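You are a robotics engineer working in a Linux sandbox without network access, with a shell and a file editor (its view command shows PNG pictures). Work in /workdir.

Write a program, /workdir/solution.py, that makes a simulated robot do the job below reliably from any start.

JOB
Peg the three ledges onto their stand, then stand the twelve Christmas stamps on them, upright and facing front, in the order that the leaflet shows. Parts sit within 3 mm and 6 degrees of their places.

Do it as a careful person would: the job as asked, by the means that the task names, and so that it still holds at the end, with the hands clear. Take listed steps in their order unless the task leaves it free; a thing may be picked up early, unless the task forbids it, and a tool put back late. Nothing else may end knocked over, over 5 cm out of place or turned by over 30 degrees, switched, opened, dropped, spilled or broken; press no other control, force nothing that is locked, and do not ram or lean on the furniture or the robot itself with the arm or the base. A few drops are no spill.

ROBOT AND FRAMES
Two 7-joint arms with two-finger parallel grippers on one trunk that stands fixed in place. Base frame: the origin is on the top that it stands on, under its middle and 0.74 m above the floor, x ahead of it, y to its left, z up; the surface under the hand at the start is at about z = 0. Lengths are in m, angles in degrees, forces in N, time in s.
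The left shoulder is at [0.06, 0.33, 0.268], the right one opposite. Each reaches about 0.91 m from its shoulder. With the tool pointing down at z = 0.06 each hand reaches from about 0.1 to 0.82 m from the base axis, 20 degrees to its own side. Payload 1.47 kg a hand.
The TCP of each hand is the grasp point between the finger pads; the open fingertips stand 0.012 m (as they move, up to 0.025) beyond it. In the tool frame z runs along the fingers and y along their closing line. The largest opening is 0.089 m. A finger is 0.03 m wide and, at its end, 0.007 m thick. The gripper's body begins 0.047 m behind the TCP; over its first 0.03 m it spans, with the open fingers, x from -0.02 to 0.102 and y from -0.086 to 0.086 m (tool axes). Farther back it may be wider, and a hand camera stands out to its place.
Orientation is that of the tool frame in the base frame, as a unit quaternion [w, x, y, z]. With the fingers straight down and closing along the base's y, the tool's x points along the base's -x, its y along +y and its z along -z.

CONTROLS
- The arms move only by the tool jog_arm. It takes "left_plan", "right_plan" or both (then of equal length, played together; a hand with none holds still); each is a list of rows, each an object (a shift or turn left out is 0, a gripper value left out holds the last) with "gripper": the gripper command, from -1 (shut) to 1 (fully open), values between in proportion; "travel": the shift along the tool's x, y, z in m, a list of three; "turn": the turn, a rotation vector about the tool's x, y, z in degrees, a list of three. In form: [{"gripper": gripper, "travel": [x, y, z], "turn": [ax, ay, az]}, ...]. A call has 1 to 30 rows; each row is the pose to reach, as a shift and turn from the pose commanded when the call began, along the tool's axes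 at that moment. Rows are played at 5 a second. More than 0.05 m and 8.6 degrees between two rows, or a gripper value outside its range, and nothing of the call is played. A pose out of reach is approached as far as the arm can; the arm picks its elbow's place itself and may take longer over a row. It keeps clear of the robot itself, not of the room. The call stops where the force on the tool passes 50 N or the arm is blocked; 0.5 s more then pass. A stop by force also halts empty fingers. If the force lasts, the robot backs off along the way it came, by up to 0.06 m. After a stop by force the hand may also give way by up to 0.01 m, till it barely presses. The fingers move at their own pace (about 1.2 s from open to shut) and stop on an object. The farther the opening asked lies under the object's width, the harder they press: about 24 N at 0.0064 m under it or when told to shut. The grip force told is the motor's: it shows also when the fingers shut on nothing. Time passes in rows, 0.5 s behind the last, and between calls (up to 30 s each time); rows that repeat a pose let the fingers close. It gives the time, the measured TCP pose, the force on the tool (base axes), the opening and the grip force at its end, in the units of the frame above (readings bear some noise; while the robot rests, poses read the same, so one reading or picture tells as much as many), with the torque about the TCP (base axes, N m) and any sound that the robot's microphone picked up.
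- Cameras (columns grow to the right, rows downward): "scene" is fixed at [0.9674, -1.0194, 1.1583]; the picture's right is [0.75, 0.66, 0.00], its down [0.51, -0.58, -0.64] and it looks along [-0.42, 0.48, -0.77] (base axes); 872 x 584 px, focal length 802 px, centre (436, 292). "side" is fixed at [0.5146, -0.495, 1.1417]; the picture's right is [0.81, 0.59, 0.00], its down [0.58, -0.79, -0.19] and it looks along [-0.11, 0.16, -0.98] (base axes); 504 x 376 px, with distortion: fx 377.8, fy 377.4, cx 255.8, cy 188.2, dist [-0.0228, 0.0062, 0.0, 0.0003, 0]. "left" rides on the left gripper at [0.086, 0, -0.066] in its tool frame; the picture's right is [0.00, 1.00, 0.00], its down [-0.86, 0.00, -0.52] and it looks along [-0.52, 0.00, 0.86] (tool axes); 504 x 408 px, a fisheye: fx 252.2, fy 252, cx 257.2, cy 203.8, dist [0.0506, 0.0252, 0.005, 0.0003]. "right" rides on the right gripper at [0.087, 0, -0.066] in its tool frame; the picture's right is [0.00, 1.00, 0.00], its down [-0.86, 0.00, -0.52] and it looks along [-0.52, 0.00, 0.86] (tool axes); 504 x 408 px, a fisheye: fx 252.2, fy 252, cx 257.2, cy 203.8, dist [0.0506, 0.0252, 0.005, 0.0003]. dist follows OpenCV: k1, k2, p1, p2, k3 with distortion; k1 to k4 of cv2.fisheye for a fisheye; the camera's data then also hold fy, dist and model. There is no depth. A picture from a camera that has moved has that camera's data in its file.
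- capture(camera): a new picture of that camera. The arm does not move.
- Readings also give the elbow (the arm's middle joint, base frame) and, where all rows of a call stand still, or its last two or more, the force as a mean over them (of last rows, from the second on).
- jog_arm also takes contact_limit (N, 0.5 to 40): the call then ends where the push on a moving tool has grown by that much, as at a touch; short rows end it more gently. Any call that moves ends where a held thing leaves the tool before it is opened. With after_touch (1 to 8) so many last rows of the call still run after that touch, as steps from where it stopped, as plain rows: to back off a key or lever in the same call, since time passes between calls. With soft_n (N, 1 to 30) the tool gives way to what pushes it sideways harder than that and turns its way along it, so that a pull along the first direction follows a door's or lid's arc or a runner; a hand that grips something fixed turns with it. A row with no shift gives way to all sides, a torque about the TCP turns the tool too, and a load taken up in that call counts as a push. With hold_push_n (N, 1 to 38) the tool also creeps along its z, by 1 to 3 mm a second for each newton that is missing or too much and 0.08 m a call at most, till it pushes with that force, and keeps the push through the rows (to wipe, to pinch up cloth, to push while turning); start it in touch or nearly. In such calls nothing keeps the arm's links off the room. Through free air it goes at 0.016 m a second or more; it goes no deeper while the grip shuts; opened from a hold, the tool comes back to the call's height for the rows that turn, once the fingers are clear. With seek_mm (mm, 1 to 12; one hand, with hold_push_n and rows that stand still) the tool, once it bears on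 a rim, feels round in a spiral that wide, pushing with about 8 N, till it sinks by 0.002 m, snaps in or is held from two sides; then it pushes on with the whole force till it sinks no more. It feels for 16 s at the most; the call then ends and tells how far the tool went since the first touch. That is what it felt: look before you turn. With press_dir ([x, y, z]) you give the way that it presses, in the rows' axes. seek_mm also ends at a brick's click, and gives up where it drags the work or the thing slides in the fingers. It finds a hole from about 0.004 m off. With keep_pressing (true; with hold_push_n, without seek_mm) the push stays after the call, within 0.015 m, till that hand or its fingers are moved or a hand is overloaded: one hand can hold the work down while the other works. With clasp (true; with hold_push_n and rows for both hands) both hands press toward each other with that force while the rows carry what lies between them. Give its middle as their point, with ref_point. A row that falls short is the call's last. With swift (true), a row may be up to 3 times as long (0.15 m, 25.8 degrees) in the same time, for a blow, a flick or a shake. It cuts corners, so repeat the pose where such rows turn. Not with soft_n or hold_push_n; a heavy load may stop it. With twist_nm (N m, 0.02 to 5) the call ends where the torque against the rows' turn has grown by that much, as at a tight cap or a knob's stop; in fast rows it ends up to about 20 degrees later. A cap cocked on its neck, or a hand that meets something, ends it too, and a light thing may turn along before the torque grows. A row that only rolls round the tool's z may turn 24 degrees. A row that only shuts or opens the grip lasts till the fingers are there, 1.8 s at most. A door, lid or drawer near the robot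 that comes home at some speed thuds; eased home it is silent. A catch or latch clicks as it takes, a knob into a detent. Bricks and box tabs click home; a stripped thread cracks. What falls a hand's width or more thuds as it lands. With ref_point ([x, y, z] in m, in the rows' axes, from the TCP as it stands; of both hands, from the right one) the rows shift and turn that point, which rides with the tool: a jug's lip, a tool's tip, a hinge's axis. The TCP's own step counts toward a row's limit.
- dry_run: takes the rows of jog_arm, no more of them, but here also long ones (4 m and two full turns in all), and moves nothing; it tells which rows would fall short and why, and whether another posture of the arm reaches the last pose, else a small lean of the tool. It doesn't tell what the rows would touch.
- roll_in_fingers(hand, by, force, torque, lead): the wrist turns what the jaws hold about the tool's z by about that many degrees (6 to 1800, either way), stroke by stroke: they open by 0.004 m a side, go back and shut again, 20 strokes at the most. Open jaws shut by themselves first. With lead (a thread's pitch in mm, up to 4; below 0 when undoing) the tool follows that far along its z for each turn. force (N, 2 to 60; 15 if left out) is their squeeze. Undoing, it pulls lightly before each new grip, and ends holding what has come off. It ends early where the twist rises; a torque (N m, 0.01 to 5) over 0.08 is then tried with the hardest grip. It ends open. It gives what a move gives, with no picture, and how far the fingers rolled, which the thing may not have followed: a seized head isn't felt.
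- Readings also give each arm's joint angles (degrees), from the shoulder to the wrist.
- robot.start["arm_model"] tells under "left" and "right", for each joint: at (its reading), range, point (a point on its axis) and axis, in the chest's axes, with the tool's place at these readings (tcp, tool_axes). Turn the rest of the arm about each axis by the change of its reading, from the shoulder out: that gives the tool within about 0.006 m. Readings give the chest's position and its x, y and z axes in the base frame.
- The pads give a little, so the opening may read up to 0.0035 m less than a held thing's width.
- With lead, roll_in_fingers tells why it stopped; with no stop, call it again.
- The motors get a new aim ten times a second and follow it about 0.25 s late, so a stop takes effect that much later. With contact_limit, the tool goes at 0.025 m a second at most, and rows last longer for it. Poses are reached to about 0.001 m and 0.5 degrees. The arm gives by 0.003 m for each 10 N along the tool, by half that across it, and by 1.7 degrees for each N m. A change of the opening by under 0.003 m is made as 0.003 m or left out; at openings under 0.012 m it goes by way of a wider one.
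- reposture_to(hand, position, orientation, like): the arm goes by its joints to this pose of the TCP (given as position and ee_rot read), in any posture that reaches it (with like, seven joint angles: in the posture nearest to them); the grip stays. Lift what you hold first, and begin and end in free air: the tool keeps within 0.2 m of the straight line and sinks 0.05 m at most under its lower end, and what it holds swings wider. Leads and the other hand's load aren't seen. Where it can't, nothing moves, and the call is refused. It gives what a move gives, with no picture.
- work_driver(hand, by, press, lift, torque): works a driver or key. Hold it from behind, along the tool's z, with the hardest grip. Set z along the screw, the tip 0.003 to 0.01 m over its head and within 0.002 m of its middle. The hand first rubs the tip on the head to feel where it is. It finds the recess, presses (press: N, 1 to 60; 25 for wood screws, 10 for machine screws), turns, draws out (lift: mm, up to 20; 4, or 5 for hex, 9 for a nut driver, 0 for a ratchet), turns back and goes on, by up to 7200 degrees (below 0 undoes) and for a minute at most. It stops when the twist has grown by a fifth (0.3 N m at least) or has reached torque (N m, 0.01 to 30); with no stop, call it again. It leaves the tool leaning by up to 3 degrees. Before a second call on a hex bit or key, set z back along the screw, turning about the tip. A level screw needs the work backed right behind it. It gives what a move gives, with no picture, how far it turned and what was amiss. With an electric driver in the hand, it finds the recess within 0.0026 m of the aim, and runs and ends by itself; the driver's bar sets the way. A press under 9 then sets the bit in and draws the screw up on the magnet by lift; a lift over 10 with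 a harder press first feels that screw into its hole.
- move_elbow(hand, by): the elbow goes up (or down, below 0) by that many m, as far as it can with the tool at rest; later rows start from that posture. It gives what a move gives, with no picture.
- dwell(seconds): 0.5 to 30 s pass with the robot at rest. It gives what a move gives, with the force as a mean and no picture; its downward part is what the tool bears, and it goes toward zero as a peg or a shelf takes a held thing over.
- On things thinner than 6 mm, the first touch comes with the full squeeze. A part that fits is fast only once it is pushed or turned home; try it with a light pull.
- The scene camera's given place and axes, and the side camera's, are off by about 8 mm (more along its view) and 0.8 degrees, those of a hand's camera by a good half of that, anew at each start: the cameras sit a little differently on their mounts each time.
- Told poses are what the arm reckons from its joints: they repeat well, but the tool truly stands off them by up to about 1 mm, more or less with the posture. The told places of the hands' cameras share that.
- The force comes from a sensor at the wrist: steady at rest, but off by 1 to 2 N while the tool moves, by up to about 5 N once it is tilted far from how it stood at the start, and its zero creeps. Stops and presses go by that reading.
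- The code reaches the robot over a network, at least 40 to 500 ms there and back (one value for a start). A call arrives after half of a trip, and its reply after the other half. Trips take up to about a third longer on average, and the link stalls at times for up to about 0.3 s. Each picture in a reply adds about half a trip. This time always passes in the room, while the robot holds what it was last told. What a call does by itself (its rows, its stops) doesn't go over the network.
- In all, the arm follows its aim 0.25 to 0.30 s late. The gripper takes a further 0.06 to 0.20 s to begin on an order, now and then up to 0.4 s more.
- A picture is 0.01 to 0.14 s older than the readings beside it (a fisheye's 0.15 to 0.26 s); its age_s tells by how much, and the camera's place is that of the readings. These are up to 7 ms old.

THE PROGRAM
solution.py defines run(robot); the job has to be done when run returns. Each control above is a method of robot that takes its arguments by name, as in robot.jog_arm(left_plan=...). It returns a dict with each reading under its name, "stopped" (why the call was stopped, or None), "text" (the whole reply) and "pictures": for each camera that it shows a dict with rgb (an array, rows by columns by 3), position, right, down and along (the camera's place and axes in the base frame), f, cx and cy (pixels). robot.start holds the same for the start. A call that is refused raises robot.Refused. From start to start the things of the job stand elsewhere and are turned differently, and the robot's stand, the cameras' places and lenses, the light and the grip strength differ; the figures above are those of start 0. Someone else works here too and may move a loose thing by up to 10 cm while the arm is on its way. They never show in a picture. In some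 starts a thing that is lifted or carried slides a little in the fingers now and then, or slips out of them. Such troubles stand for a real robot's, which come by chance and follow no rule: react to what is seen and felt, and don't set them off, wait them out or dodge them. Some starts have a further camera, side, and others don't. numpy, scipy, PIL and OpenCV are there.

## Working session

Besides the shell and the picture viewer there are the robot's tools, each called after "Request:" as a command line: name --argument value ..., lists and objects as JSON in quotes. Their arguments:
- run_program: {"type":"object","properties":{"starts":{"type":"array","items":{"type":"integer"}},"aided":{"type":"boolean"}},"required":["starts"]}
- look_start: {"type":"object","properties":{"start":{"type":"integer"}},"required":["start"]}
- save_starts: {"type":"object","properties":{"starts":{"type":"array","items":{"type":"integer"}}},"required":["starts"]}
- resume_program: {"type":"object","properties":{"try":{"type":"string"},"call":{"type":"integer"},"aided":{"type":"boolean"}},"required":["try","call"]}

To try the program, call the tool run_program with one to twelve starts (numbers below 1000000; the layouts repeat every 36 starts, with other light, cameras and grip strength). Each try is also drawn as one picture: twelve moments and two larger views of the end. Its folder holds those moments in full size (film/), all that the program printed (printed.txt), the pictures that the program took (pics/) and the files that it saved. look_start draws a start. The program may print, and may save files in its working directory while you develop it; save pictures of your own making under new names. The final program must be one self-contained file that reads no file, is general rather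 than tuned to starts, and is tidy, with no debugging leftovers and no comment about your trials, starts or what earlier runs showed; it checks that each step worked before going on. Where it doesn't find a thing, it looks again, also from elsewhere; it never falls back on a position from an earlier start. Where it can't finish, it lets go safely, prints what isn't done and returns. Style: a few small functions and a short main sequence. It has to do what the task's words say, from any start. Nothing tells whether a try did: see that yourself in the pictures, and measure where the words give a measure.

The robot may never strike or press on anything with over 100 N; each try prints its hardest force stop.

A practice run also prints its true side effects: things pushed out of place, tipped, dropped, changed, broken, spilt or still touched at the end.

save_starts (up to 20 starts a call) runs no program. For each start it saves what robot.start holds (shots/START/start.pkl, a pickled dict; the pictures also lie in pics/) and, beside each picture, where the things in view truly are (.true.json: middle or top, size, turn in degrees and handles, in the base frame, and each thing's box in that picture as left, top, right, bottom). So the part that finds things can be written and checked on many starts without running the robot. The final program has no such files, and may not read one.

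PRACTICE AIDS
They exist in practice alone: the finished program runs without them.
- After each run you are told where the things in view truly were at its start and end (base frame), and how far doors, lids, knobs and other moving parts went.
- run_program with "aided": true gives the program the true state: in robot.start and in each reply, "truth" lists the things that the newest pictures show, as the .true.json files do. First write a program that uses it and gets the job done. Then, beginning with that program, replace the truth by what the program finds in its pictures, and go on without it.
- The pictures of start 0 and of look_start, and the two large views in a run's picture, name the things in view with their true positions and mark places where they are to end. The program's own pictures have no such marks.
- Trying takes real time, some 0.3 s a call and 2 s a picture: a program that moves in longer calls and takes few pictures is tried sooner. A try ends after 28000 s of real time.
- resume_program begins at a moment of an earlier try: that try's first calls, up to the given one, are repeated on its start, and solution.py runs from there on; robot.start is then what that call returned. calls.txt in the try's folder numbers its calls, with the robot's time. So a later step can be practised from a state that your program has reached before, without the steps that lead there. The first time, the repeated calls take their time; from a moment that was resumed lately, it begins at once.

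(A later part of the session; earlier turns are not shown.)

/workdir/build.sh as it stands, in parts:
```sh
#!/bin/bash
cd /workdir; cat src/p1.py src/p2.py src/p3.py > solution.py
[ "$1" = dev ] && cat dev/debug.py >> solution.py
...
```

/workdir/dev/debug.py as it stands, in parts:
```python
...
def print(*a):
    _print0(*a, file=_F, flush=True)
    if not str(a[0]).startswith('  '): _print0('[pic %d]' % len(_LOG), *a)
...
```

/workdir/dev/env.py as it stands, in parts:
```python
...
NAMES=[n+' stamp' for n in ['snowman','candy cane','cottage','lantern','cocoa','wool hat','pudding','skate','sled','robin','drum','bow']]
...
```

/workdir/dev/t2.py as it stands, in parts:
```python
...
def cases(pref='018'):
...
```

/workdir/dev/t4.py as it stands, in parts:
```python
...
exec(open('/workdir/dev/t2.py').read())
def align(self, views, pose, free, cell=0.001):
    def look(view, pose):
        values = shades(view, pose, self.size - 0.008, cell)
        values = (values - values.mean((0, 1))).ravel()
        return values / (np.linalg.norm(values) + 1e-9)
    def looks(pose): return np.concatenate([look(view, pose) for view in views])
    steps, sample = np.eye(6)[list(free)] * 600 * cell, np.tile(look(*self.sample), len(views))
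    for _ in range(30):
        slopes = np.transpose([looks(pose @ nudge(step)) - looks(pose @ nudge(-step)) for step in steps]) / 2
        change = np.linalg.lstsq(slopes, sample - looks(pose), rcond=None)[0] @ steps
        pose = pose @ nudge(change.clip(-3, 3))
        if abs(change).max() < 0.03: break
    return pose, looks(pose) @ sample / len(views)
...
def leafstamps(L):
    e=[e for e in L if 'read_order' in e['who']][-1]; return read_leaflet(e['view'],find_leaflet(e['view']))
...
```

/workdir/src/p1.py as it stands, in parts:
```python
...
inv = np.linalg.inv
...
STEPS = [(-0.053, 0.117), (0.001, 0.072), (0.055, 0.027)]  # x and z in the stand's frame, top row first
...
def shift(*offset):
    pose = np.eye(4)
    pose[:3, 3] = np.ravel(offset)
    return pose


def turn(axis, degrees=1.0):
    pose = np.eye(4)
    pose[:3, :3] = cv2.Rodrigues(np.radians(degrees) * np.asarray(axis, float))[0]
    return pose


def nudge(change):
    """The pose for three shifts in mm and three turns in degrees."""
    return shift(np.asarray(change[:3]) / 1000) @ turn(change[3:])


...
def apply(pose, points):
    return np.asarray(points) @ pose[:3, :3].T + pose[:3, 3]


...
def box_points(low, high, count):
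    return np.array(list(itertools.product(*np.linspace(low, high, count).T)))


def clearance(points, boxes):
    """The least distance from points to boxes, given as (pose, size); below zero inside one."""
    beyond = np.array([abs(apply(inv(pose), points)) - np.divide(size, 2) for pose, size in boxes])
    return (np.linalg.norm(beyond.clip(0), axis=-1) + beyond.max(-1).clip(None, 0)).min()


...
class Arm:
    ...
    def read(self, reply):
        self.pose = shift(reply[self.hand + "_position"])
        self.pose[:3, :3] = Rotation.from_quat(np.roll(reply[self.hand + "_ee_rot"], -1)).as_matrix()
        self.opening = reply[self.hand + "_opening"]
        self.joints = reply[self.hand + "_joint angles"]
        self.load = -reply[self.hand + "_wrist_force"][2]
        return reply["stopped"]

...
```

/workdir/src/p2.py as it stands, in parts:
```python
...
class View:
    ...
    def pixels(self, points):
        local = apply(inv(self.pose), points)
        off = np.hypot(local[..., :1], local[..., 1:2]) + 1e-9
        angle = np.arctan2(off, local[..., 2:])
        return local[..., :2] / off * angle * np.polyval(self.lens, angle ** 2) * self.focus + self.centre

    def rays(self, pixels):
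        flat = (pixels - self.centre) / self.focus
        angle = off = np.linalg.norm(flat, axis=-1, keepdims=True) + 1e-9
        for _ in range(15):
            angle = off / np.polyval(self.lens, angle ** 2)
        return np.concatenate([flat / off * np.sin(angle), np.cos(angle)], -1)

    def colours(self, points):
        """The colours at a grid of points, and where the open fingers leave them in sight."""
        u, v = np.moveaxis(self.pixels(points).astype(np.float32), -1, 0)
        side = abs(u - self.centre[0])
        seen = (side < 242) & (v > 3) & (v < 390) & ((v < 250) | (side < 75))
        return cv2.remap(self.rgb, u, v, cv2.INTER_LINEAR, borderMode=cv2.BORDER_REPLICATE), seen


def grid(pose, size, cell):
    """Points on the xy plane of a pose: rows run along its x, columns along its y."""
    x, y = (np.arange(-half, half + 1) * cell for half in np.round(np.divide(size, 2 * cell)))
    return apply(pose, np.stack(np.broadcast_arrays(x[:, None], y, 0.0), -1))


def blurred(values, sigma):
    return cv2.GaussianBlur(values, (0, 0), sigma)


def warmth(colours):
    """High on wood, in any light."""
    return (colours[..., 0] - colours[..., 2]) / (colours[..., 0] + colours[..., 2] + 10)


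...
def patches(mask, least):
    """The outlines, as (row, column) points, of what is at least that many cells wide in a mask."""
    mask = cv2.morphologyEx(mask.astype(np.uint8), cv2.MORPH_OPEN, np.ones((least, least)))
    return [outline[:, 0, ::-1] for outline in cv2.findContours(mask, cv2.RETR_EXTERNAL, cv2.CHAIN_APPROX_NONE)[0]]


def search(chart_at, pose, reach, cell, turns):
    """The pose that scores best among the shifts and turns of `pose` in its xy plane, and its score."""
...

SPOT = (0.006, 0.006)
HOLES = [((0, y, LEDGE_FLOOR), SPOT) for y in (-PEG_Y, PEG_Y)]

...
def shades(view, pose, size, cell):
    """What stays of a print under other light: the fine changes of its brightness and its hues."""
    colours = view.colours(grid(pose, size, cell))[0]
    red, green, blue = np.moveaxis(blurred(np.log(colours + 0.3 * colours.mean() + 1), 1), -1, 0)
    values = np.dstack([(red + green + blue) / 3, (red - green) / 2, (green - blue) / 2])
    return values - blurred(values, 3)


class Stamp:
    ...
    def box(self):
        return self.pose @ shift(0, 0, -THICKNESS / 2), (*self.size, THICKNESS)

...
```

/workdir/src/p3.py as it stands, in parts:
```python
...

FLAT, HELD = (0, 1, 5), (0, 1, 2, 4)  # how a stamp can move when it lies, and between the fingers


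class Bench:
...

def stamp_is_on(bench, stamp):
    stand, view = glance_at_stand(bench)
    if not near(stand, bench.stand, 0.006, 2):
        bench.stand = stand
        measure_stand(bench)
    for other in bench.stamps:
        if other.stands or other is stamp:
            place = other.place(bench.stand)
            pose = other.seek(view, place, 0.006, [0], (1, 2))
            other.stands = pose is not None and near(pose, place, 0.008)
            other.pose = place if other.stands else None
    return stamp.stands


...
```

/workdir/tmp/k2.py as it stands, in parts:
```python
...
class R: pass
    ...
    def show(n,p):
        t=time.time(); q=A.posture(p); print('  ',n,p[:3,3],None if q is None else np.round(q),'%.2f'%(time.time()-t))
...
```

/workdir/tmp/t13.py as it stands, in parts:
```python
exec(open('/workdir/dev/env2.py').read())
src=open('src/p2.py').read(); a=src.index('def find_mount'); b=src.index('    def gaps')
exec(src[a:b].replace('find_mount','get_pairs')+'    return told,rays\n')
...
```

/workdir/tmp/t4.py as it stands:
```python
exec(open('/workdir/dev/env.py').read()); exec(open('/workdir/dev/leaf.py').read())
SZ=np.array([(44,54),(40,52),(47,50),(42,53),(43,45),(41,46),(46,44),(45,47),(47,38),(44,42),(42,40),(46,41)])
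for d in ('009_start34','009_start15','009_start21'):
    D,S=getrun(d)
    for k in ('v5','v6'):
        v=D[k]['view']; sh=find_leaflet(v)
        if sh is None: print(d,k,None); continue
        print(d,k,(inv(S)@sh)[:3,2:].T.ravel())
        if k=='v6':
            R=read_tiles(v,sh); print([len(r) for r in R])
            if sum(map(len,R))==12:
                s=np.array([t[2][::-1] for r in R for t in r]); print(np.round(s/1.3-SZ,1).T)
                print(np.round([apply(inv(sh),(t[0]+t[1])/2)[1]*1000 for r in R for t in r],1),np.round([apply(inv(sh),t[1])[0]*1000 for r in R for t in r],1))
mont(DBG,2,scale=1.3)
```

```bash
cd /workdir && python - <<'E'
p=open('src/p2.py').read()
# View helpers
p=p.replace('''    def colours(self, points):''','''    def on_level(self, pixels, z):
        """The points at that height which these pixels show."""
        eye, ways = self.pose[:3, 3], self.rays(pixels) @ self.pose[:3, :3].T
        return eye + ways * (z - eye[2]) / ways[..., 2:]

    def faces(self, pose):
        """Whether the xy plane of a pose is turned well toward the camera."""
        eye = apply(inv(pose), self.pose[:3, 3])
        return eye[2] > 0.4 * np.linalg.norm(eye)

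    def colours(self, points):''')
old=p[p.index('    def align(self'):]
new='''    def wood(self):
        """The warmth of the wood around its print."""
        view, pose = self.sample
        return np.median(warmth(view.colours(grid(pose, self.size - 0.005, 0.001))[0][:, [0, -1]]))

    def scan(self, view, guess, reach, turns):
        """The rough pose in the plane of `guess` at which a view is most like its print, and the score."""
        def chart_at(frame, span, cell):
            return cv2.matchTemplate(shades(view, frame, self.size - 0.008 + span, cell), sample, cv2.TM_CCOEFF_NORMED)

        sample = shades(*self.sample, self.size - 0.008, 0.0015)
        return search(chart_at, guess, reach, 0.0015, turns)

    def align(self, views, pose, free, cell=0.001):
        """Fits the pose to views in the `free` ones of its six freedoms; also gives the likeness (up to 1)."""
        def look(views, pose):
            prints = np.array([shades(view, pose, self.size - 0.008, cell) for view in views])
            prints = (prints - prints.mean((1, 2), keepdims=True)).reshape(len(views), -1)
            return (prints / (np.linalg.norm(prints, axis=1, keepdims=True) + 1e-9)).ravel()

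        steps, sample = np.eye(6)[list(free)] * 600 * cell, look(self.sample[:1] * len(views), self.sample[1])
        for _ in range(30):
            slopes = np.transpose([look(views, pose @ nudge(step)) - look(views, pose @ nudge(-step)) for step in steps]) / 2
            change = np.linalg.lstsq(slopes, sample - look(views, pose), rcond=None)[0] @ steps
            pose = pose @ nudge(change.clip(-3, 3))
            if abs(change).max() < 0.03:
                break
        return pose, look(views, pose) @ sample / len(views)

    def seek(self, view, guess, reach, turns, free):
        """The pose of its face in a view, in or near the plane of `guess`; or None."""
        pose, likeness = self.align([view], self.scan(view, guess, reach, turns)[0], free)
        return pose if likeness > 0.75 else None

    def spot(self, views, point):
        """Its likeliest pose near a point, whichever way it faces, and the likeness."""
        fits = []
        for view in views:
            toward = shift(point)
            toward[:3, :3] = Rotation.align_vectors(view.pose[:3, 3] - point, Z)[0].as_matrix()
            scans = [self.scan(view, toward @ turn(Z, angle) @ turn(Y, lean), 0.03, ALL_ROUND)
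                     for lean, step in ((0, 360), (35, 60), (55, 30)) for angle in range(0, 360, step)]
            for pose, _ in sorted(scans, key=lambda scan: scan[1])[-3:]:
                pose = self.align([view], pose, LOOSE)[0]
                fits.append(self.align([other for other in views if other is view or other.faces(pose)], pose, LOOSE))
        return max(fits, key=lambda fit: fit[1])


def find_lumps(view, least, stamps):
    """The outlines, in pixels, of stamp-sized things of at least that warmth, other than these stamps."""
    mask = (blurred(warmth(view.rgb), 1.5) > least).astype(np.uint8)
    for pose, size in (stamp.box() for stamp in stamps if stamp.pose is not None):
        corners = view.pixels(apply(pose, box_points(-np.divide(size, 1.8), np.divide(size, 1.8), 2)))
        cv2.fillConvexPoly(mask, cv2.convexHull(corners.astype(np.int32)), 0)
    return [outline[:, ::-1] for outline in patches(mask, 9) if 20 < np.ptp(outline, axis=0).max() < 130]
'''
p=p.replace(old,new)
p=p.replace('''SPOT = (0.006, 0.006)
''','''FLAT, HELD, LOOSE = (0, 1, 5), (0, 1, 2, 4), range(6)  # how a stamp can move: lying, in the fingers, astray
ALL_ROUND = range(0, 360, 15)
SPOT = (0.006, 0.006)
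''')
open('src/p2.py','w').write(p)
p=open('src/p3.py').read()
p=p.replace('''
FLAT, HELD = (0, 1, 5), (0, 1, 2, 4)  # how a stamp can move when it lies, and between the fingers
''','')
open('src/p3.py','w').write(p)
E
cat > dev/t5.py <<'E'
__name__='x'; sys_argv=None
import sys; sys.argv=sys.argv[:1]
exec(open('/workdir/dev/t4.py').read())
C=cases(); SS={}; ims=[]; names=[]
for c in C:
    L=c['L']; st=SS.setdefault(c['d'],None) or leafstamps(L); SS[c['d']]=st; s=st[c['i']]
    ks=[k for k in range(c['n']-1,c['n']-7,-1)]; ks=ks[:[L[k]['who'].startswith('stamp_is_on') for k in ks].index(True)+1]
    T={}
    for e in L[:c['n']+3]:
        for t in e['truth']: T[t['name']]=t
    for i,o in enumerate(st):
        t=T[NAMES[i]]; o.pose=shift(t['centre'])@turn(Z,t['yaw']-90)@turn(Y,90-t['tilt'])@shift(0,0,0.012) if i!=c['i'] else None
    tc=np.array(T[NAMES[c['i']]]['centre']); out=[]; S=L[c['n']-1]['stand']
    boxes=[(S @ shift((x - 0.054) / 2, 0, 0), (x + 0.106, 0.328, 2 * z + 0.03)) for x, z in STEPS]
    for k in ks:
        v=L[k]['view']; pts=[]
        for o in find_lumps(v,s.wood()-0.05,st):
            m=(o.min(0)+o.max(0))/2
            way=v.on_level(m,np.arange(0.19,0.02,-0.004)[:,None]) if 0 else [v.on_level(m,z) for z in np.arange(0.19,0.02,-0.004)]
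            p=next((p for p in way if clearance([p],boxes)<0.01),way[-1]); q=apply(inv(S),p)
            if -0.08<q[0]<0.3 and abs(q[1])<0.42: pts.append(p)
        d=sorted(np.linalg.norm(p-tc)*1000 for p in pts)
        out.append('%s%s'%('%.0f'%d[0] if d and d[0]<40 else '-','+%d'%sum(x>=40 for x in d) if sum(x>=40 for x in d) else ''))
    print(c['d'][9:],c['n'],c['at'],'wood %.2f'%s.wood(),out[::-1])
E
python dev/t5.py
```

```text
18 40 [154. 181.  27.] wood 0.22 ['21+2', '7+3', '5', '6+1']
18 49 [149.   6.  19.] wood 0.22 ['25+2', '3+3', '-', '10+1']
18 63 [59. 96. 53.] wood 0.22 ['8+2', '5+3', '25', '11+1']
18 73 [ 130. -102.   19.] wood 0.21 ['12+2', '18+4', '8+1', '3', '5+1']
18 87 [116.  34.  32.] wood 0.23 ['13+2', '12+3', '-', '18+1']
18 106 [211.  49.  19.] wood 0.23 ['-+2', '3+3', '-', '4+1']
18 116 [85. 43. 45.] wood 0.24 ['11+2', '15+3', '-', '7+1']
20 36 [114. -99.  19.] wood 0.14 ['4+2', '4+2', '4', '3', '3+2']
20 46 [123. 262.  23.] wood 0.14 ['7+2', '4+2', '2', '2+2']
20 60 [119. 104.  19.] wood 0.14 ['3+2', '4+2', '8', '5']
20 71 [ 137. -347.   23.] wood 0.13 ['-+2', '5+1', '16+1', '7', '17']
20 86 [213. -81.  19.] wood 0.15 ['-+2', '3+2', '-', '4', '3']
20 105 [175. 267.  23.] wood 0.15 ['-+2', '2+1', '5', '2']
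20 114 [153.  17.  19.] wood 0.16 ['20+2', '8+2', '-', '4']
22 35 [152.  23.  19.] wood 0.19 ['24+2', '4+4', '-', '7+1']
22 44 [136.  93.  27.] wood 0.19 ['12+2', '5+4', '7', '7+1']
22 58 [137. 180.  26.] wood 0.19 ['9+2', '5+4', '5', '5+1']
22 68 [  46. -134.   64.] wood 0.18 ['15+2', '-+4', '18+1', '12', '17']
22 82 [151. -32.  19.] wood 0.18 ['-+3', '6+5', '17+2', '13', '13+1']
22 91 [210. 261.  23.] wood 0.19 ['-+2', '4+4', '1', '1+1']
22 109 [136. -38.  52.] wood 0.20 ['37+2', '-+5', '-', '-+1', '-+1']
22 119 [160. -84.  28.] wood 0.19 ['26+2', '8+4', '-', '6', '12+1']
24 35 [146. 228.  33.] wood 0.25 ['-+3', '-+5', '16', '12']
24 49 [-108.  -98.   13.] wood 0.25 ['-+2', '-+7', '-+3', '-+1', '-+1']
24 60 [ 25. 263.  23.] wood 0.24 ['7+3', '7+3', '-', '3']
24 80 [ 195. -262.   23.] wood 0.26 ['-+3', '3+6', '5+1', '5', '7+1']
24 92 [ 50. 125.  53.] wood 0.26 ['8+2', '8+4', '7', '7+1']
24 106 [153.  84.  19.] wood 0.27 ['16+3', '3+2', '11', '10+1']
24 117 [ 137. -257.   27.] wood 0.27 ['14+3', '7+3', '6+1', '6', '7']
25 36 [149. -41.  19.] wood 0.19 ['25+2', '3+4', '12', '3', '9+1']
25 55 [ 20. 258.  23.] wood 0.19 ['6+2', '5+4', '4', '3+1']
25 65 [ 152. -133.   19.] wood 0.19 ['16+2', '18+4', '8', '11', '5']
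25 75 [ 35. 348.  23.] wood 0.18 ['4+2', '4+4', '5', '3+1']
25 84 [ 209. -290.   23.] wood 0.19 ['-+2', '18+4', '7', '5', '6+1']
25 103 [154.  15.  19.] wood 0.20 ['-+2', '3+4', '-', '13+1']
25 113 [-18.  35.  31.] wood 0.20 ['-+3', '-+6', '-', '-+1']
26 35 [149.   6.  19.] wood 0.15 ['23+1', '3+2', '-', '11+1']
26 46 [-113.  -62.   12.] wood 0.15 ['-+1', '-+3', '-+1', '-+1', '-+2']
26 57 [141. 175.  19.] wood 0.15 ['8+1', '3+2', '4', '3']
26 76 [157.   2.  43.] wood 0.17 ['-+1', '-+2', '-', '-']
26 95 [158. 178.  43.] wood 0.17 ['-+2', '-+3', '-', '-']
26 104 [160.  64.  27.] wood 0.18 ['-+1', '10+2', '-', '5']
```

```bash
cd /workdir && cat build.sh && cat src/p1.py
```

```text
#!/bin/bash
cd /workdir; cat src/p1.py src/p2.py src/p3.py > solution.py
[ "$1" = dev ] && cat dev/debug.py >> solution.py
python -c "import ast;ast.parse(open('/workdir/solution.py').read())" && wc -l solution.py
"""Pegs three ledges onto their stand and stands twelve stamps on them in the leaflet's order.

The right arm does the work, guided by the camera on its hand. Lengths are in m, angles in degrees.
"""
import contextlib
import itertools

import cv2
import numpy as np
from scipy.optimize import least_squares
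from scipy.spatial.transform import Rotation

X, Y, Z = np.eye(3)
inv = np.linalg.inv

FULL_OPENING = 0.0888
MAT, TRAY_FLOOR = 0.007, 0.011
STEPS = [(-0.053, 0.117), (0.001, 0.072), (0.055, 0.027)]  # x and z in the stand's frame, top row first
PEG_Y, PEG_TIP = 0.15, 0.0135
LEDGE = np.array([0.036, 0.328, 0.015])
LEDGE_FLOOR = 0.012
TRAY_WALLS = [wall for side in (-1, 1)
              for wall in (((side * 0.1445, 0), (0.003, 0.202)), ((0, side * 0.0995), (0.292, 0.003)))]
THICKNESS, SPACING = 0.024, 0.071  # of a stamp, and from stamp to stamp on a ledge
BAR_LENGTH, BAR_PITCH, DRAWN_SCALE = 0.302, 0.085, 1.3  # the ledges and stamps as the leaflet draws them


class Trouble(Exception):
    """A step did not work out."""


# ---------------------------------------------------------------- poses (4 x 4) and boxes

def shift(*offset):
    pose = np.eye(4)
    pose[:3, 3] = np.ravel(offset)
    return pose


def turn(axis, degrees=1.0):
    pose = np.eye(4)
    pose[:3, :3] = cv2.Rodrigues(np.radians(degrees) * np.asarray(axis, float))[0]
    return pose


def nudge(change):
    """The pose for three shifts in mm and three turns in degrees."""
    return shift(np.asarray(change[:3]) / 1000) @ turn(change[3:])


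def tool(x, y, z, heading=0, tilt=0):
    """A hand pose with the camera toward `heading` and the fingers leaning that way by `tilt`."""
    return shift(x, y, z) @ turn(Z, heading) @ turn(Y, -tilt) @ turn(X, 180)


def apply(pose, points):
    return np.asarray(points) @ pose[:3, :3].T + pose[:3, 3]


def turn_of(pose):
    return Rotation.from_matrix(pose[:3, :3]).as_rotvec(degrees=True)


def heading_of(pose):
    return np.degrees(np.arctan2(-pose[0, 1], pose[1, 1]))


def near(a, b, length, degrees=180):
    way = inv(a) @ b
    return np.linalg.norm(way[:3, 3]) < length and np.linalg.norm(turn_of(way)) <= degrees


def raised(pose, height):
    return shift(0, 0, height) @ pose


def box_points(low, high, count):
    return np.array(list(itertools.product(*np.linspace(low, high, count).T)))


def clearance(points, boxes):
    """The least distance from points to boxes, given as (pose, size); below zero inside one."""
    beyond = np.array([abs(apply(inv(pose), points)) - np.divide(size, 2) for pose, size in boxes])
    return (np.linalg.norm(beyond.clip(0), axis=-1) + beyond.max(-1).clip(None, 0)).min()


# ---------------------------------------------------------------- the arm

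def finger_reach(opening):
    """How far the fingertips stand beyond the TCP."""
    return np.sqrt(0.055 ** 2 - (opening / 2 - 0.009) ** 2) - 0.03


def pinch(width, *place):
    """The hand pose that puts the fingertips, shut to `width`, at a place given as for `tool`."""
    return tool(*place) @ shift(0, 0, -finger_reach(width))


def hand_points(opening, width):
    """Points (tool frame) of the fingers as they shut to `width`, the gripper's body, the camera and the wrist."""
    tip, side = finger_reach(width), opening / 2
    half = np.vstack([box_points((-0.015, width / 2, tip - 0.03), (0.015, side + 0.007, tip), 7),
                      box_points((-0.015, side, -0.047), (0.015, side + 0.025, tip - 0.045), 3),
                      box_points((-0.02, 0, -0.077), (0.02, side + 0.042, -0.047), 3),
                      box_points((0.02, 0, -0.1), (0.102, 0.03, -0.047), 3),
                      box_points((-0.065, 0, -0.25), (0.045, 0.045, -0.1), 4)])
    return np.vstack([half, half * [1, -1, 1]])


class Arm:
    LOW = np.array([-130, -50, -45, 20, -150, 15, -168.])
    HIGH = np.array([130, 100, 45, 171, 150, 160, 168.])

    def __init__(self, robot, hand):
        self.robot, self.hand = robot, hand
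        self.model = robot.start["arm_model"][hand]
        self.chest = shift(robot.start["chest position"])
        self.chest[:3, :3] = np.transpose(robot.start["chest axes"])
        self.read(robot.start)
        self.aim = self.pose

    def read(self, reply):
        self.pose = shift(reply[self.hand + "_position"])
        self.pose[:3, :3] = Rotation.from_quat(np.roll(reply[self.hand + "_ee_rot"], -1)).as_matrix()
        self.opening = reply[self.hand + "_opening"]
        self.joints = reply[self.hand + "_joint angles"]
        self.load = -reply[self.hand + "_wrist_force"][2]
        return reply["stopped"]

    def forward(self, joints):
        pose = self.chest
        for angle, at, point, axis in zip(joints, *(self.model[key] for key in ("at", "point", "axis"))):
            pose = pose @ shift(point) @ turn(axis, angle - at) @ shift(np.negative(point))
        end = shift(self.model["tcp"])
        end[:3, :3] = np.transpose(self.model["tool_axes"])
        return pose @ end

    def posture(self, pose):
        """Joint angles for a pose, elbow up and well within the limits, or None."""
        def miss(joints):
            error = inv(pose) @ self.forward(joints)
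            return np.r_[error[:3, 3] * 1000, turn_of(error) * 5, joints[2] * 0.005]

        reach = apply(pose, [0, 0, -0.25]) - apply(self.chest, self.model["point"][0])
        swivel = np.degrees(np.arctan2(reach[1], reach[0]))
        twist = swivel - heading_of(pose @ turn(X, 180))
        for bend in (0, -np.copysign(90, twist)):
            seed = np.clip([swivel, 10, 0, 130, bend, 60, twist - bend], self.LOW + 1, self.HIGH - 1)
            fit = least_squares(miss, seed, bounds=(self.LOW, self.HIGH), max_nfev=60)
            if np.linalg.norm(fit.fun[:6]) < 1:
                return fit.x
        return None

    def reaches(self, *poses):
        return all(self.posture(pose) is not None for pose in poses)

    def swing(self, pose, joints):
        """Goes by the joints to a pose in free air."""
        quaternion = np.roll(Rotation.from_matrix(pose[:3, :3]).as_quat(), 1)
        stopped = self.read(self.robot.reposture_to(hand=self.hand, position=pose[:3, 3].tolist(),
                                                    orientation=quaternion.tolist(), like=joints.tolist()))
        self.aim = self.pose if stopped else pose
        if stopped:
            raise Trouble(stopped)

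    def go(self, pose, opening=None, step=0.025, rest=0, **options):
        """Goes straight to a pose, or with contact_limit as far as a touch."""
        share = 0
        while share < 1:
            way = inv(self.aim) @ pose
            travel, swivel = way[:3, 3], turn_of(way)
            count = int(max(np.linalg.norm(travel) / step, np.linalg.norm(swivel) / 8)) + 1
            shares = np.arange(1, min(count, 30 - rest) + 1) / count
            share = shares[-1]
            grip = {} if opening is None else {"gripper": min(2 * float(opening) / FULL_OPENING - 1, 1)}
            rows = [{"travel": (travel * part).tolist(), "turn": (swivel * part).tolist(), **grip}
                    for part in [*shares, *[share] * rest]]
            stopped = self.read(self.robot.jog_arm(**{self.hand + "_plan": rows}, **options))
            if stopped and "row's line" in stopped:
                self.aim = self.aim @ shift(travel * ((inv(self.aim) @ self.pose)[:3, 3] @ travel) / (travel @ travel))
                return
            if stopped:
                self.aim = self.pose
                raise Trouble(stopped)
            self.aim = self.aim @ shift(travel * share) @ turn(swivel * share)

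    def feel(self, pose, limit, slack):
        """Goes gently toward a pose, past brief touches; tells whether it got within `slack` of it."""
        for _ in range(6):
            before = self.pose
            self.go(pose, step=0.0025, contact_limit=limit)
            if near(self.pose, pose, slack) or near(self.pose, before, 0.0005):
                break
        return near(self.pose, pose, slack)

    def grip(self, opening):
        self.go(self.aim, opening, rest=3)
```

```bash
cd /workdir && cat src/p2.py
```

```text
# ---------------------------------------------------------------- pictures

class View:
    """A picture of the fisheye on the hand; `mount` corrects the told pose of the camera."""

    def __init__(self, picture, mount):
        self.rgb = picture["rgb"].astype(np.float32)
        self.focus = np.array([picture["f"], picture["fy"]])
        self.centre = np.array([picture["cx"], picture["cy"]])
        self.lens = np.r_[picture["dist"][::-1], 1]
        self.told = shift(picture["position"])
        self.told[:3, :3] = Rotation.from_matrix(np.transpose([picture[k] for k in ("right", "down", "along")])).as_matrix()
        self.pose = self.told @ mount

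    def pixels(self, points):
        local = apply(inv(self.pose), points)
        off = np.hypot(local[..., :1], local[..., 1:2]) + 1e-9
        angle = np.arctan2(off, local[..., 2:])
        return local[..., :2] / off * angle * np.polyval(self.lens, angle ** 2) * self.focus + self.centre

    def rays(self, pixels):
        flat = (pixels - self.centre) / self.focus
        angle = off = np.linalg.norm(flat, axis=-1, keepdims=True) + 1e-9
        for _ in range(15):
            angle = off / np.polyval(self.lens, angle ** 2)
        return np.concatenate([flat / off * np.sin(angle), np.cos(angle)], -1)

    def on_level(self, pixels, z):
        """The points at that height which these pixels show."""
        eye, ways = self.pose[:3, 3], self.rays(pixels) @ self.pose[:3, :3].T
        return eye + ways * (z - eye[2]) / ways[..., 2:]

    def faces(self, pose):
        """Whether the xy plane of a pose is turned well toward the camera."""
        eye = apply(inv(pose), self.pose[:3, 3])
        return eye[2] > 0.4 * np.linalg.norm(eye)

    def colours(self, points):
        """The colours at a grid of points, and where the open fingers leave them in sight."""
        u, v = np.moveaxis(self.pixels(points).astype(np.float32), -1, 0)
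        side = abs(u - self.centre[0])
        seen = (side < 242) & (v > 3) & (v < 390) & ((v < 250) | (side < 75))
        return cv2.remap(self.rgb, u, v, cv2.INTER_LINEAR, borderMode=cv2.BORDER_REPLICATE), seen


def grid(pose, size, cell):
    """Points on the xy plane of a pose: rows run along its x, columns along its y."""
    x, y = (np.arange(-half, half + 1) * cell for half in np.round(np.divide(size, 2 * cell)))
    return apply(pose, np.stack(np.broadcast_arrays(x[:, None], y, 0.0), -1))


def blurred(values, sigma):
    return cv2.GaussianBlur(values, (0, 0), sigma)


def warmth(colours):
    """High on wood, in any light."""
    return (colours[..., 0] - colours[..., 2]) / (colours[..., 0] + colours[..., 2] + 10)


def pallor(colours):
    """Low on the mat and on wood, high where a clear tray veils the mat."""
    return colours.min(-1) / (colours.max(-1) + 10)


def greenness(colours):
    return (colours[..., 1] - colours[..., 0]) / (colours[..., 1] + colours[..., 0] + 10)


def darkness(colours):
    return -np.log(colours.max(-1) + 8)


def patches(mask, least):
    """The outlines, as (row, column) points, of what is at least that many cells wide in a mask."""
    mask = cv2.morphologyEx(mask.astype(np.uint8), cv2.MORPH_OPEN, np.ones((least, least)))
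    return [outline[:, 0, ::-1] for outline in cv2.findContours(mask, cv2.RETR_EXTERNAL, cv2.CHAIN_APPROX_NONE)[0]]


def search(chart_at, pose, reach, cell, turns):
    """The pose that scores best among the shifts and turns of `pose` in its xy plane, and its score."""
    found = []
    for angle in turns:
        frame = pose @ turn(Z, angle)
        chart = chart_at(frame, 2 * reach, cell)
        best = np.unravel_index(chart.argmax(), chart.shape) - (np.array(chart.shape) - 1) / 2
        found.append((frame @ shift(*best * cell, 0), chart.max()))
    return max(found, key=lambda result: result[1])


def marks_in(views, feature, marks, enough):
    """Charts for `search`: the share of the marks, given as (middle, size), at which `feature` stands out."""
    def relief(view, frame, span, cell, size):
        half = np.round(np.divide(size, 2 * cell)).astype(int)
        rim = half + round(0.01 / cell)
        colours, seen = view.colours(grid(frame, span + 2 * cell * rim, cell))
        values = (feature(colours) - blurred(feature(colours), 0.005 / cell)) * seen
        return cv2.blur(values, 2 * half[::-1] + 1)[rim[0]:-rim[0], rim[1]:-rim[1]]

    return lambda frame, span, cell: np.mean(
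        [np.tanh(sum(relief(view, frame @ shift(middle), span, cell, size) for view in views) / enough)
         for middle, size in marks], 0)


def find_mount(views, faces):
    """The correction of the camera's pose with which all views put the stamps' prints at the same places."""
    plane = grid(faces, (0.4, 0.9), 0.001)
    sift, features, pairs = cv2.SIFT_create(contrastThreshold=0.02), [], []
    for view in views:
        colours, seen = view.colours(plane)
        keys, looks = sift.detectAndCompute(colours.mean(2).astype(np.uint8), seen.astype(np.uint8))
        points = apply(faces, [(key.pt[1] / 1000 - 0.2, key.pt[0] / 1000 - 0.45, 0) for key in keys])
        features.append((view.told, points, view.rays(view.pixels(points)), looks))
    for (told_a, at_a, rays_a, looks_a), (told_b, at_b, rays_b, looks_b) in itertools.combinations(features, 2):
        for best, second in cv2.BFMatcher().knnMatch(looks_a, looks_b, k=2):
            a, b = best.queryIdx, best.trainIdx
            if best.distance < 0.7 * second.distance and np.linalg.norm(at_a[a] - at_b[b]) < 0.02:
                pairs.append(((told_a, told_b), (rays_a[a], rays_b[b])))
    if len(pairs) < 60:
        raise Trouble("the pictures share too few features to set the camera by")
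    told, rays = map(np.array, zip(*pairs))

    def gaps(change):
        poses = told @ nudge(change)
        eyes, ways = poses[..., :3, 3], (poses[..., :3, :3] @ rays[..., None])[..., 0]
        hits = eyes + ways * (faces[2, 3] - eyes[..., 2:]) / ways[..., 2:]
        return 1000 * (hits[:, 0] - hits[:, 1]).ravel()

    change = np.zeros(6)
    for scale in (2, 1, 0.3):
        change = least_squares(gaps, change, loss="cauchy", f_scale=scale).x
    return nudge(change)


# ---------------------------------------------------------------- finding things

FLAT, HELD, LOOSE = (0, 1, 5), (0, 1, 2, 4), range(6)  # how a stamp can move: lying, in the fingers, astray
ALL_ROUND = range(0, 360, 15)
SPOT = (0.006, 0.006)
HOLES = [((0, y, LEDGE_FLOOR), SPOT) for y in (-PEG_Y, PEG_Y)]


def pegs(pegged):
    """The marks of the pegs in the rows that are known to be bare (False) or to bear a ledge (True)."""
    return [((STEPS[row][0], y, STEPS[row][1] + (PEG_TIP if state else 0.0075)), SPOT)
            for row, state in pegged.items() for y in (-PEG_Y, PEG_Y)]


def find_stand(views, guess, pegged):
    """The stand's pose from its wooden pegs, or None."""
    chart_at = marks_in(views, warmth, pegs(pegged), 0.05 * len(views))
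    for reach, turns in ((0.006, range(-1, 2)), (0.15, range(-15, 16))):
        pose, _ = search(chart_at, guess, reach, 0.0015, turns)
        pose, score = search(chart_at, pose, 0.003, 0.0003, np.arange(-1, 1.1, 0.1))
        if score > 0.6:
            return pose
    return None


def find_tray(views, guess):
    """The pose of a clear tray, which is pale up to its rim; or None."""
    inside, outside = (marks_in(views, pallor, [((*np.add(middle, np.sign(middle) * offset), 0.033), np.multiply(size, 0.8))
                                                for middle, size in TRAY_WALLS], 0.05) for offset in (-0.0015, 0.0045))
    pose, score = search(lambda *where: inside(*where) - outside(*where), guess, 0.1, 0.0015, range(-12, 13))
    return pose if score > 0.8 else None


def find_ledges(view, middle):
    """The poses (of the underside, y along it) of the ledges that lie on the mat, from their holes."""
    mat, ledges = raised(middle, MAT), []
    chart = marks_in([view], darkness, [((0, 0, LEDGE_FLOOR), SPOT)], 1)(mat, 0.6, 0.001)
    holes = [apply(mat, [*outline.mean(0) / 1000 - 0.3, 0]) for outline in patches(chart > 0.25, 2)]
    for right, left in itertools.combinations(sorted(holes, key=lambda hole: hole[1]), 2):
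        if abs(np.linalg.norm(left - right) - 2 * PEG_Y) < 0.004:
            pose = shift((left + right) / 2) @ turn(Z, np.degrees(np.arctan2(right[0] - left[0], left[1] - right[1])))
            between = blurred(view.colours(grid(raised(pose, LEDGE_FLOOR), (0.02, 0.28), 0.001))[0], 2)
            if np.ptp(greenness(between)) < 0.12 and np.ptp(darkness(between)) < 1.2:
                ledges.append(search(marks_in([view], darkness, HOLES, 1), pose, 0.002, 0.0003, np.arange(-0.5, 0.6, 0.1))[0])
    return ledges


def shows_tip(view, peg):
    """Whether the tip of a peg shows in the hole of a dark ledge."""
    red = view.colours(grid(peg, (0.024, 0.024), 0.001))[0][..., 0]
    off = np.hypot(*np.mgrid[-12:13, -12:13])
    return np.percentile(red[(off > 9) & (off < 12)], 90) < 0.65 * np.median(red[off < 3])


def find_leaflet(view):
    """The pose of the middle one of the three bars on the leaflet (x down the sheet), or None."""
    guess = view.pose @ turn(X, 15) @ shift(0, 0, 0.27) @ turn(Z, -90) @ turn(X, 180)
    points = grid(np.eye(4), (0.45, 0.8), 0.001)
    colours, seen = view.colours(apply(guess, points))
    grey, ends = colours.max(2), []
    for outline in patches(seen & (grey < 0.55 * cv2.morphologyEx(grey, cv2.MORPH_CLOSE, np.ones((25, 25)))), 4):
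        sides = cv2.minAreaRect(outline)[1]
        if max(sides) > 150 and min(sides) < 22:
            rows, columns = outline.T
            line = np.polyfit(columns, rows, 1)
            ends.append([(np.polyval(line, column), column, 0) for column in (columns.min() - 0.5, columns.max() + 0.5)])
    if len(ends) != 3:
        return None
    pixels = view.pixels(apply(guess, points[0, 0] + np.reshape(sorted(ends), (6, 3)) / 1000))
    drawn = [(x * BAR_PITCH, y * BAR_LENGTH / 2, 0) for x in (-1, 0, 1) for y in (-1, 1)]
    fit = least_squares(lambda change: (view.pixels(apply(guess @ nudge(change), drawn)) - pixels).ravel(), np.zeros(6))
    return guess @ nudge(fit.x) if abs(fit.fun).max() < 2 else None


def read_leaflet(view, sheet):
    """The stamps that are drawn on the bars, row by row from the top left."""
    stamps = []
    for row in range(3):
        points = grid(shift((row - 1) * BAR_PITCH - 0.043, 0, 0), (0.078, BAR_LENGTH), 0.0005)
        tan = blurred(warmth(view.colours(apply(sheet, points))[0]), 1)
        corners = [(points[tuple(outline.min(0))], points[tuple(outline.max(0))])
                   for outline in patches(tan > np.percentile(tan, 20) + 0.07, 7)]
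        tiles = sorted((c for c in corners if min((c[1] - c[0])[:2]) > 0.03), key=lambda c: c[0][1])
        for column, (low, high) in enumerate(tiles):
            drawn = sheet @ shift((low + high) / 2) @ np.diag([DRAWN_SCALE] * 3 + [1])
            stamps.append(Stamp(row, column, (high - low)[:2] / DRAWN_SCALE, (view, drawn)))
    return stamps


def shades(view, pose, size, cell):
    """What stays of a print under other light: the fine changes of its brightness and its hues."""
    colours = view.colours(grid(pose, size, cell))[0]
    red, green, blue = np.moveaxis(blurred(np.log(colours + 0.3 * colours.mean() + 1), 1), -1, 0)
    values = np.dstack([(red + green + blue) / 3, (red - green) / 2, (green - blue) / 2])
    return values - blurred(values, 3)


class Stamp:
    """Its pose is that of its face: x down the picture, y to the picture's right, z out of it."""

    def __init__(self, row, column, size, sample):
        self.row, self.column, self.size = row, column, size
        self.sample = sample  # a view, and the pose at which it shows the print
        self.pose, self.stands = None, False

    def __str__(self):
        return f"stamp {self.column + 1} of row {self.row + 1}"

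    def box(self):
        return self.pose @ shift(0, 0, -THICKNESS / 2), (*self.size, THICKNESS)

    def place(self, stand):
        x, z = STEPS[self.row]
        foot = stand @ shift(x, (self.column - 1.5) * SPACING, z + LEDGE_FLOOR)
        return foot @ shift(THICKNESS / 2, 0, self.size[0] / 2) @ turn(Y, 90)

    def wood(self):
        """The warmth of the wood around its print."""
        view, pose = self.sample
        return np.median(warmth(view.colours(grid(pose, self.size - 0.005, 0.001))[0][:, [0, -1]]))

    def scan(self, view, guess, reach, turns):
        """The rough pose in the plane of `guess` at which a view is most like its print, and the score."""
        def chart_at(frame, span, cell):
            return cv2.matchTemplate(shades(view, frame, self.size - 0.008 + span, cell), sample, cv2.TM_CCOEFF_NORMED)

        sample = shades(*self.sample, self.size - 0.008, 0.0015)
        return search(chart_at, guess, reach, 0.0015, turns)

    def align(self, views, pose, free, cell=0.001):
        """Fits the pose to views in the `free` ones of its six freedoms; also gives the likeness (up to 1)."""
        def look(views, pose):
            prints = np.array([shades(view, pose, self.size - 0.008, cell) for view in views])
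            prints = (prints - prints.mean((1, 2), keepdims=True)).reshape(len(views), -1)
            return (prints / (np.linalg.norm(prints, axis=1, keepdims=True) + 1e-9)).ravel()

        steps, sample = np.eye(6)[list(free)] * 600 * cell, look(self.sample[:1] * len(views), self.sample[1])
        for _ in range(30):
            slopes = np.transpose([look(views, pose @ nudge(step)) - look(views, pose @ nudge(-step)) for step in steps]) / 2
            change = np.linalg.lstsq(slopes, sample - look(views, pose), rcond=None)[0] @ steps
            pose = pose @ nudge(change.clip(-3, 3))
            if abs(change).max() < 0.03:
                break
        return pose, look(views, pose) @ sample / len(views)

    def seek(self, view, guess, reach, turns, free):
        """The pose of its face in a view, in or near the plane of `guess`; or None."""
        pose, likeness = self.align([view], self.scan(view, guess, reach, turns)[0], free)
        return pose if likeness > 0.75 else None

    def spot(self, views, point):
        """Its likeliest pose near a point, whichever way it faces, and the likeness."""
        fits = []
        for view in views:
            toward = shift(point)
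            toward[:3, :3] = Rotation.align_vectors(view.pose[:3, 3] - point, Z)[0].as_matrix()
            scans = [self.scan(view, toward @ turn(Z, angle) @ turn(Y, lean), 0.03, ALL_ROUND)
                     for lean, step in ((0, 360), (35, 60), (55, 30)) for angle in range(0, 360, step)]
            for pose, _ in sorted(scans, key=lambda scan: scan[1])[-3:]:
                pose = self.align([view], pose, LOOSE)[0]
                fits.append(self.align([other for other in views if other is view or other.faces(pose)], pose, LOOSE))
        return max(fits, key=lambda fit: fit[1])


def find_lumps(view, least, stamps):
    """The outlines, in pixels, of stamp-sized things of at least that warmth, other than these stamps."""
    mask = (blurred(warmth(view.rgb), 1.5) > least).astype(np.uint8)
    for pose, size in (stamp.box() for stamp in stamps if stamp.pose is not None):
        corners = view.pixels(apply(pose, box_points(-np.divide(size, 1.8), np.divide(size, 1.8), 2)))
        cv2.fillConvexPoly(mask, cv2.convexHull(corners.astype(np.int32)), 0)
    return [outline[:, ::-1] for outline in patches(mask, 9) if 20 < np.ptp(outline, axis=0).max() < 130]
```

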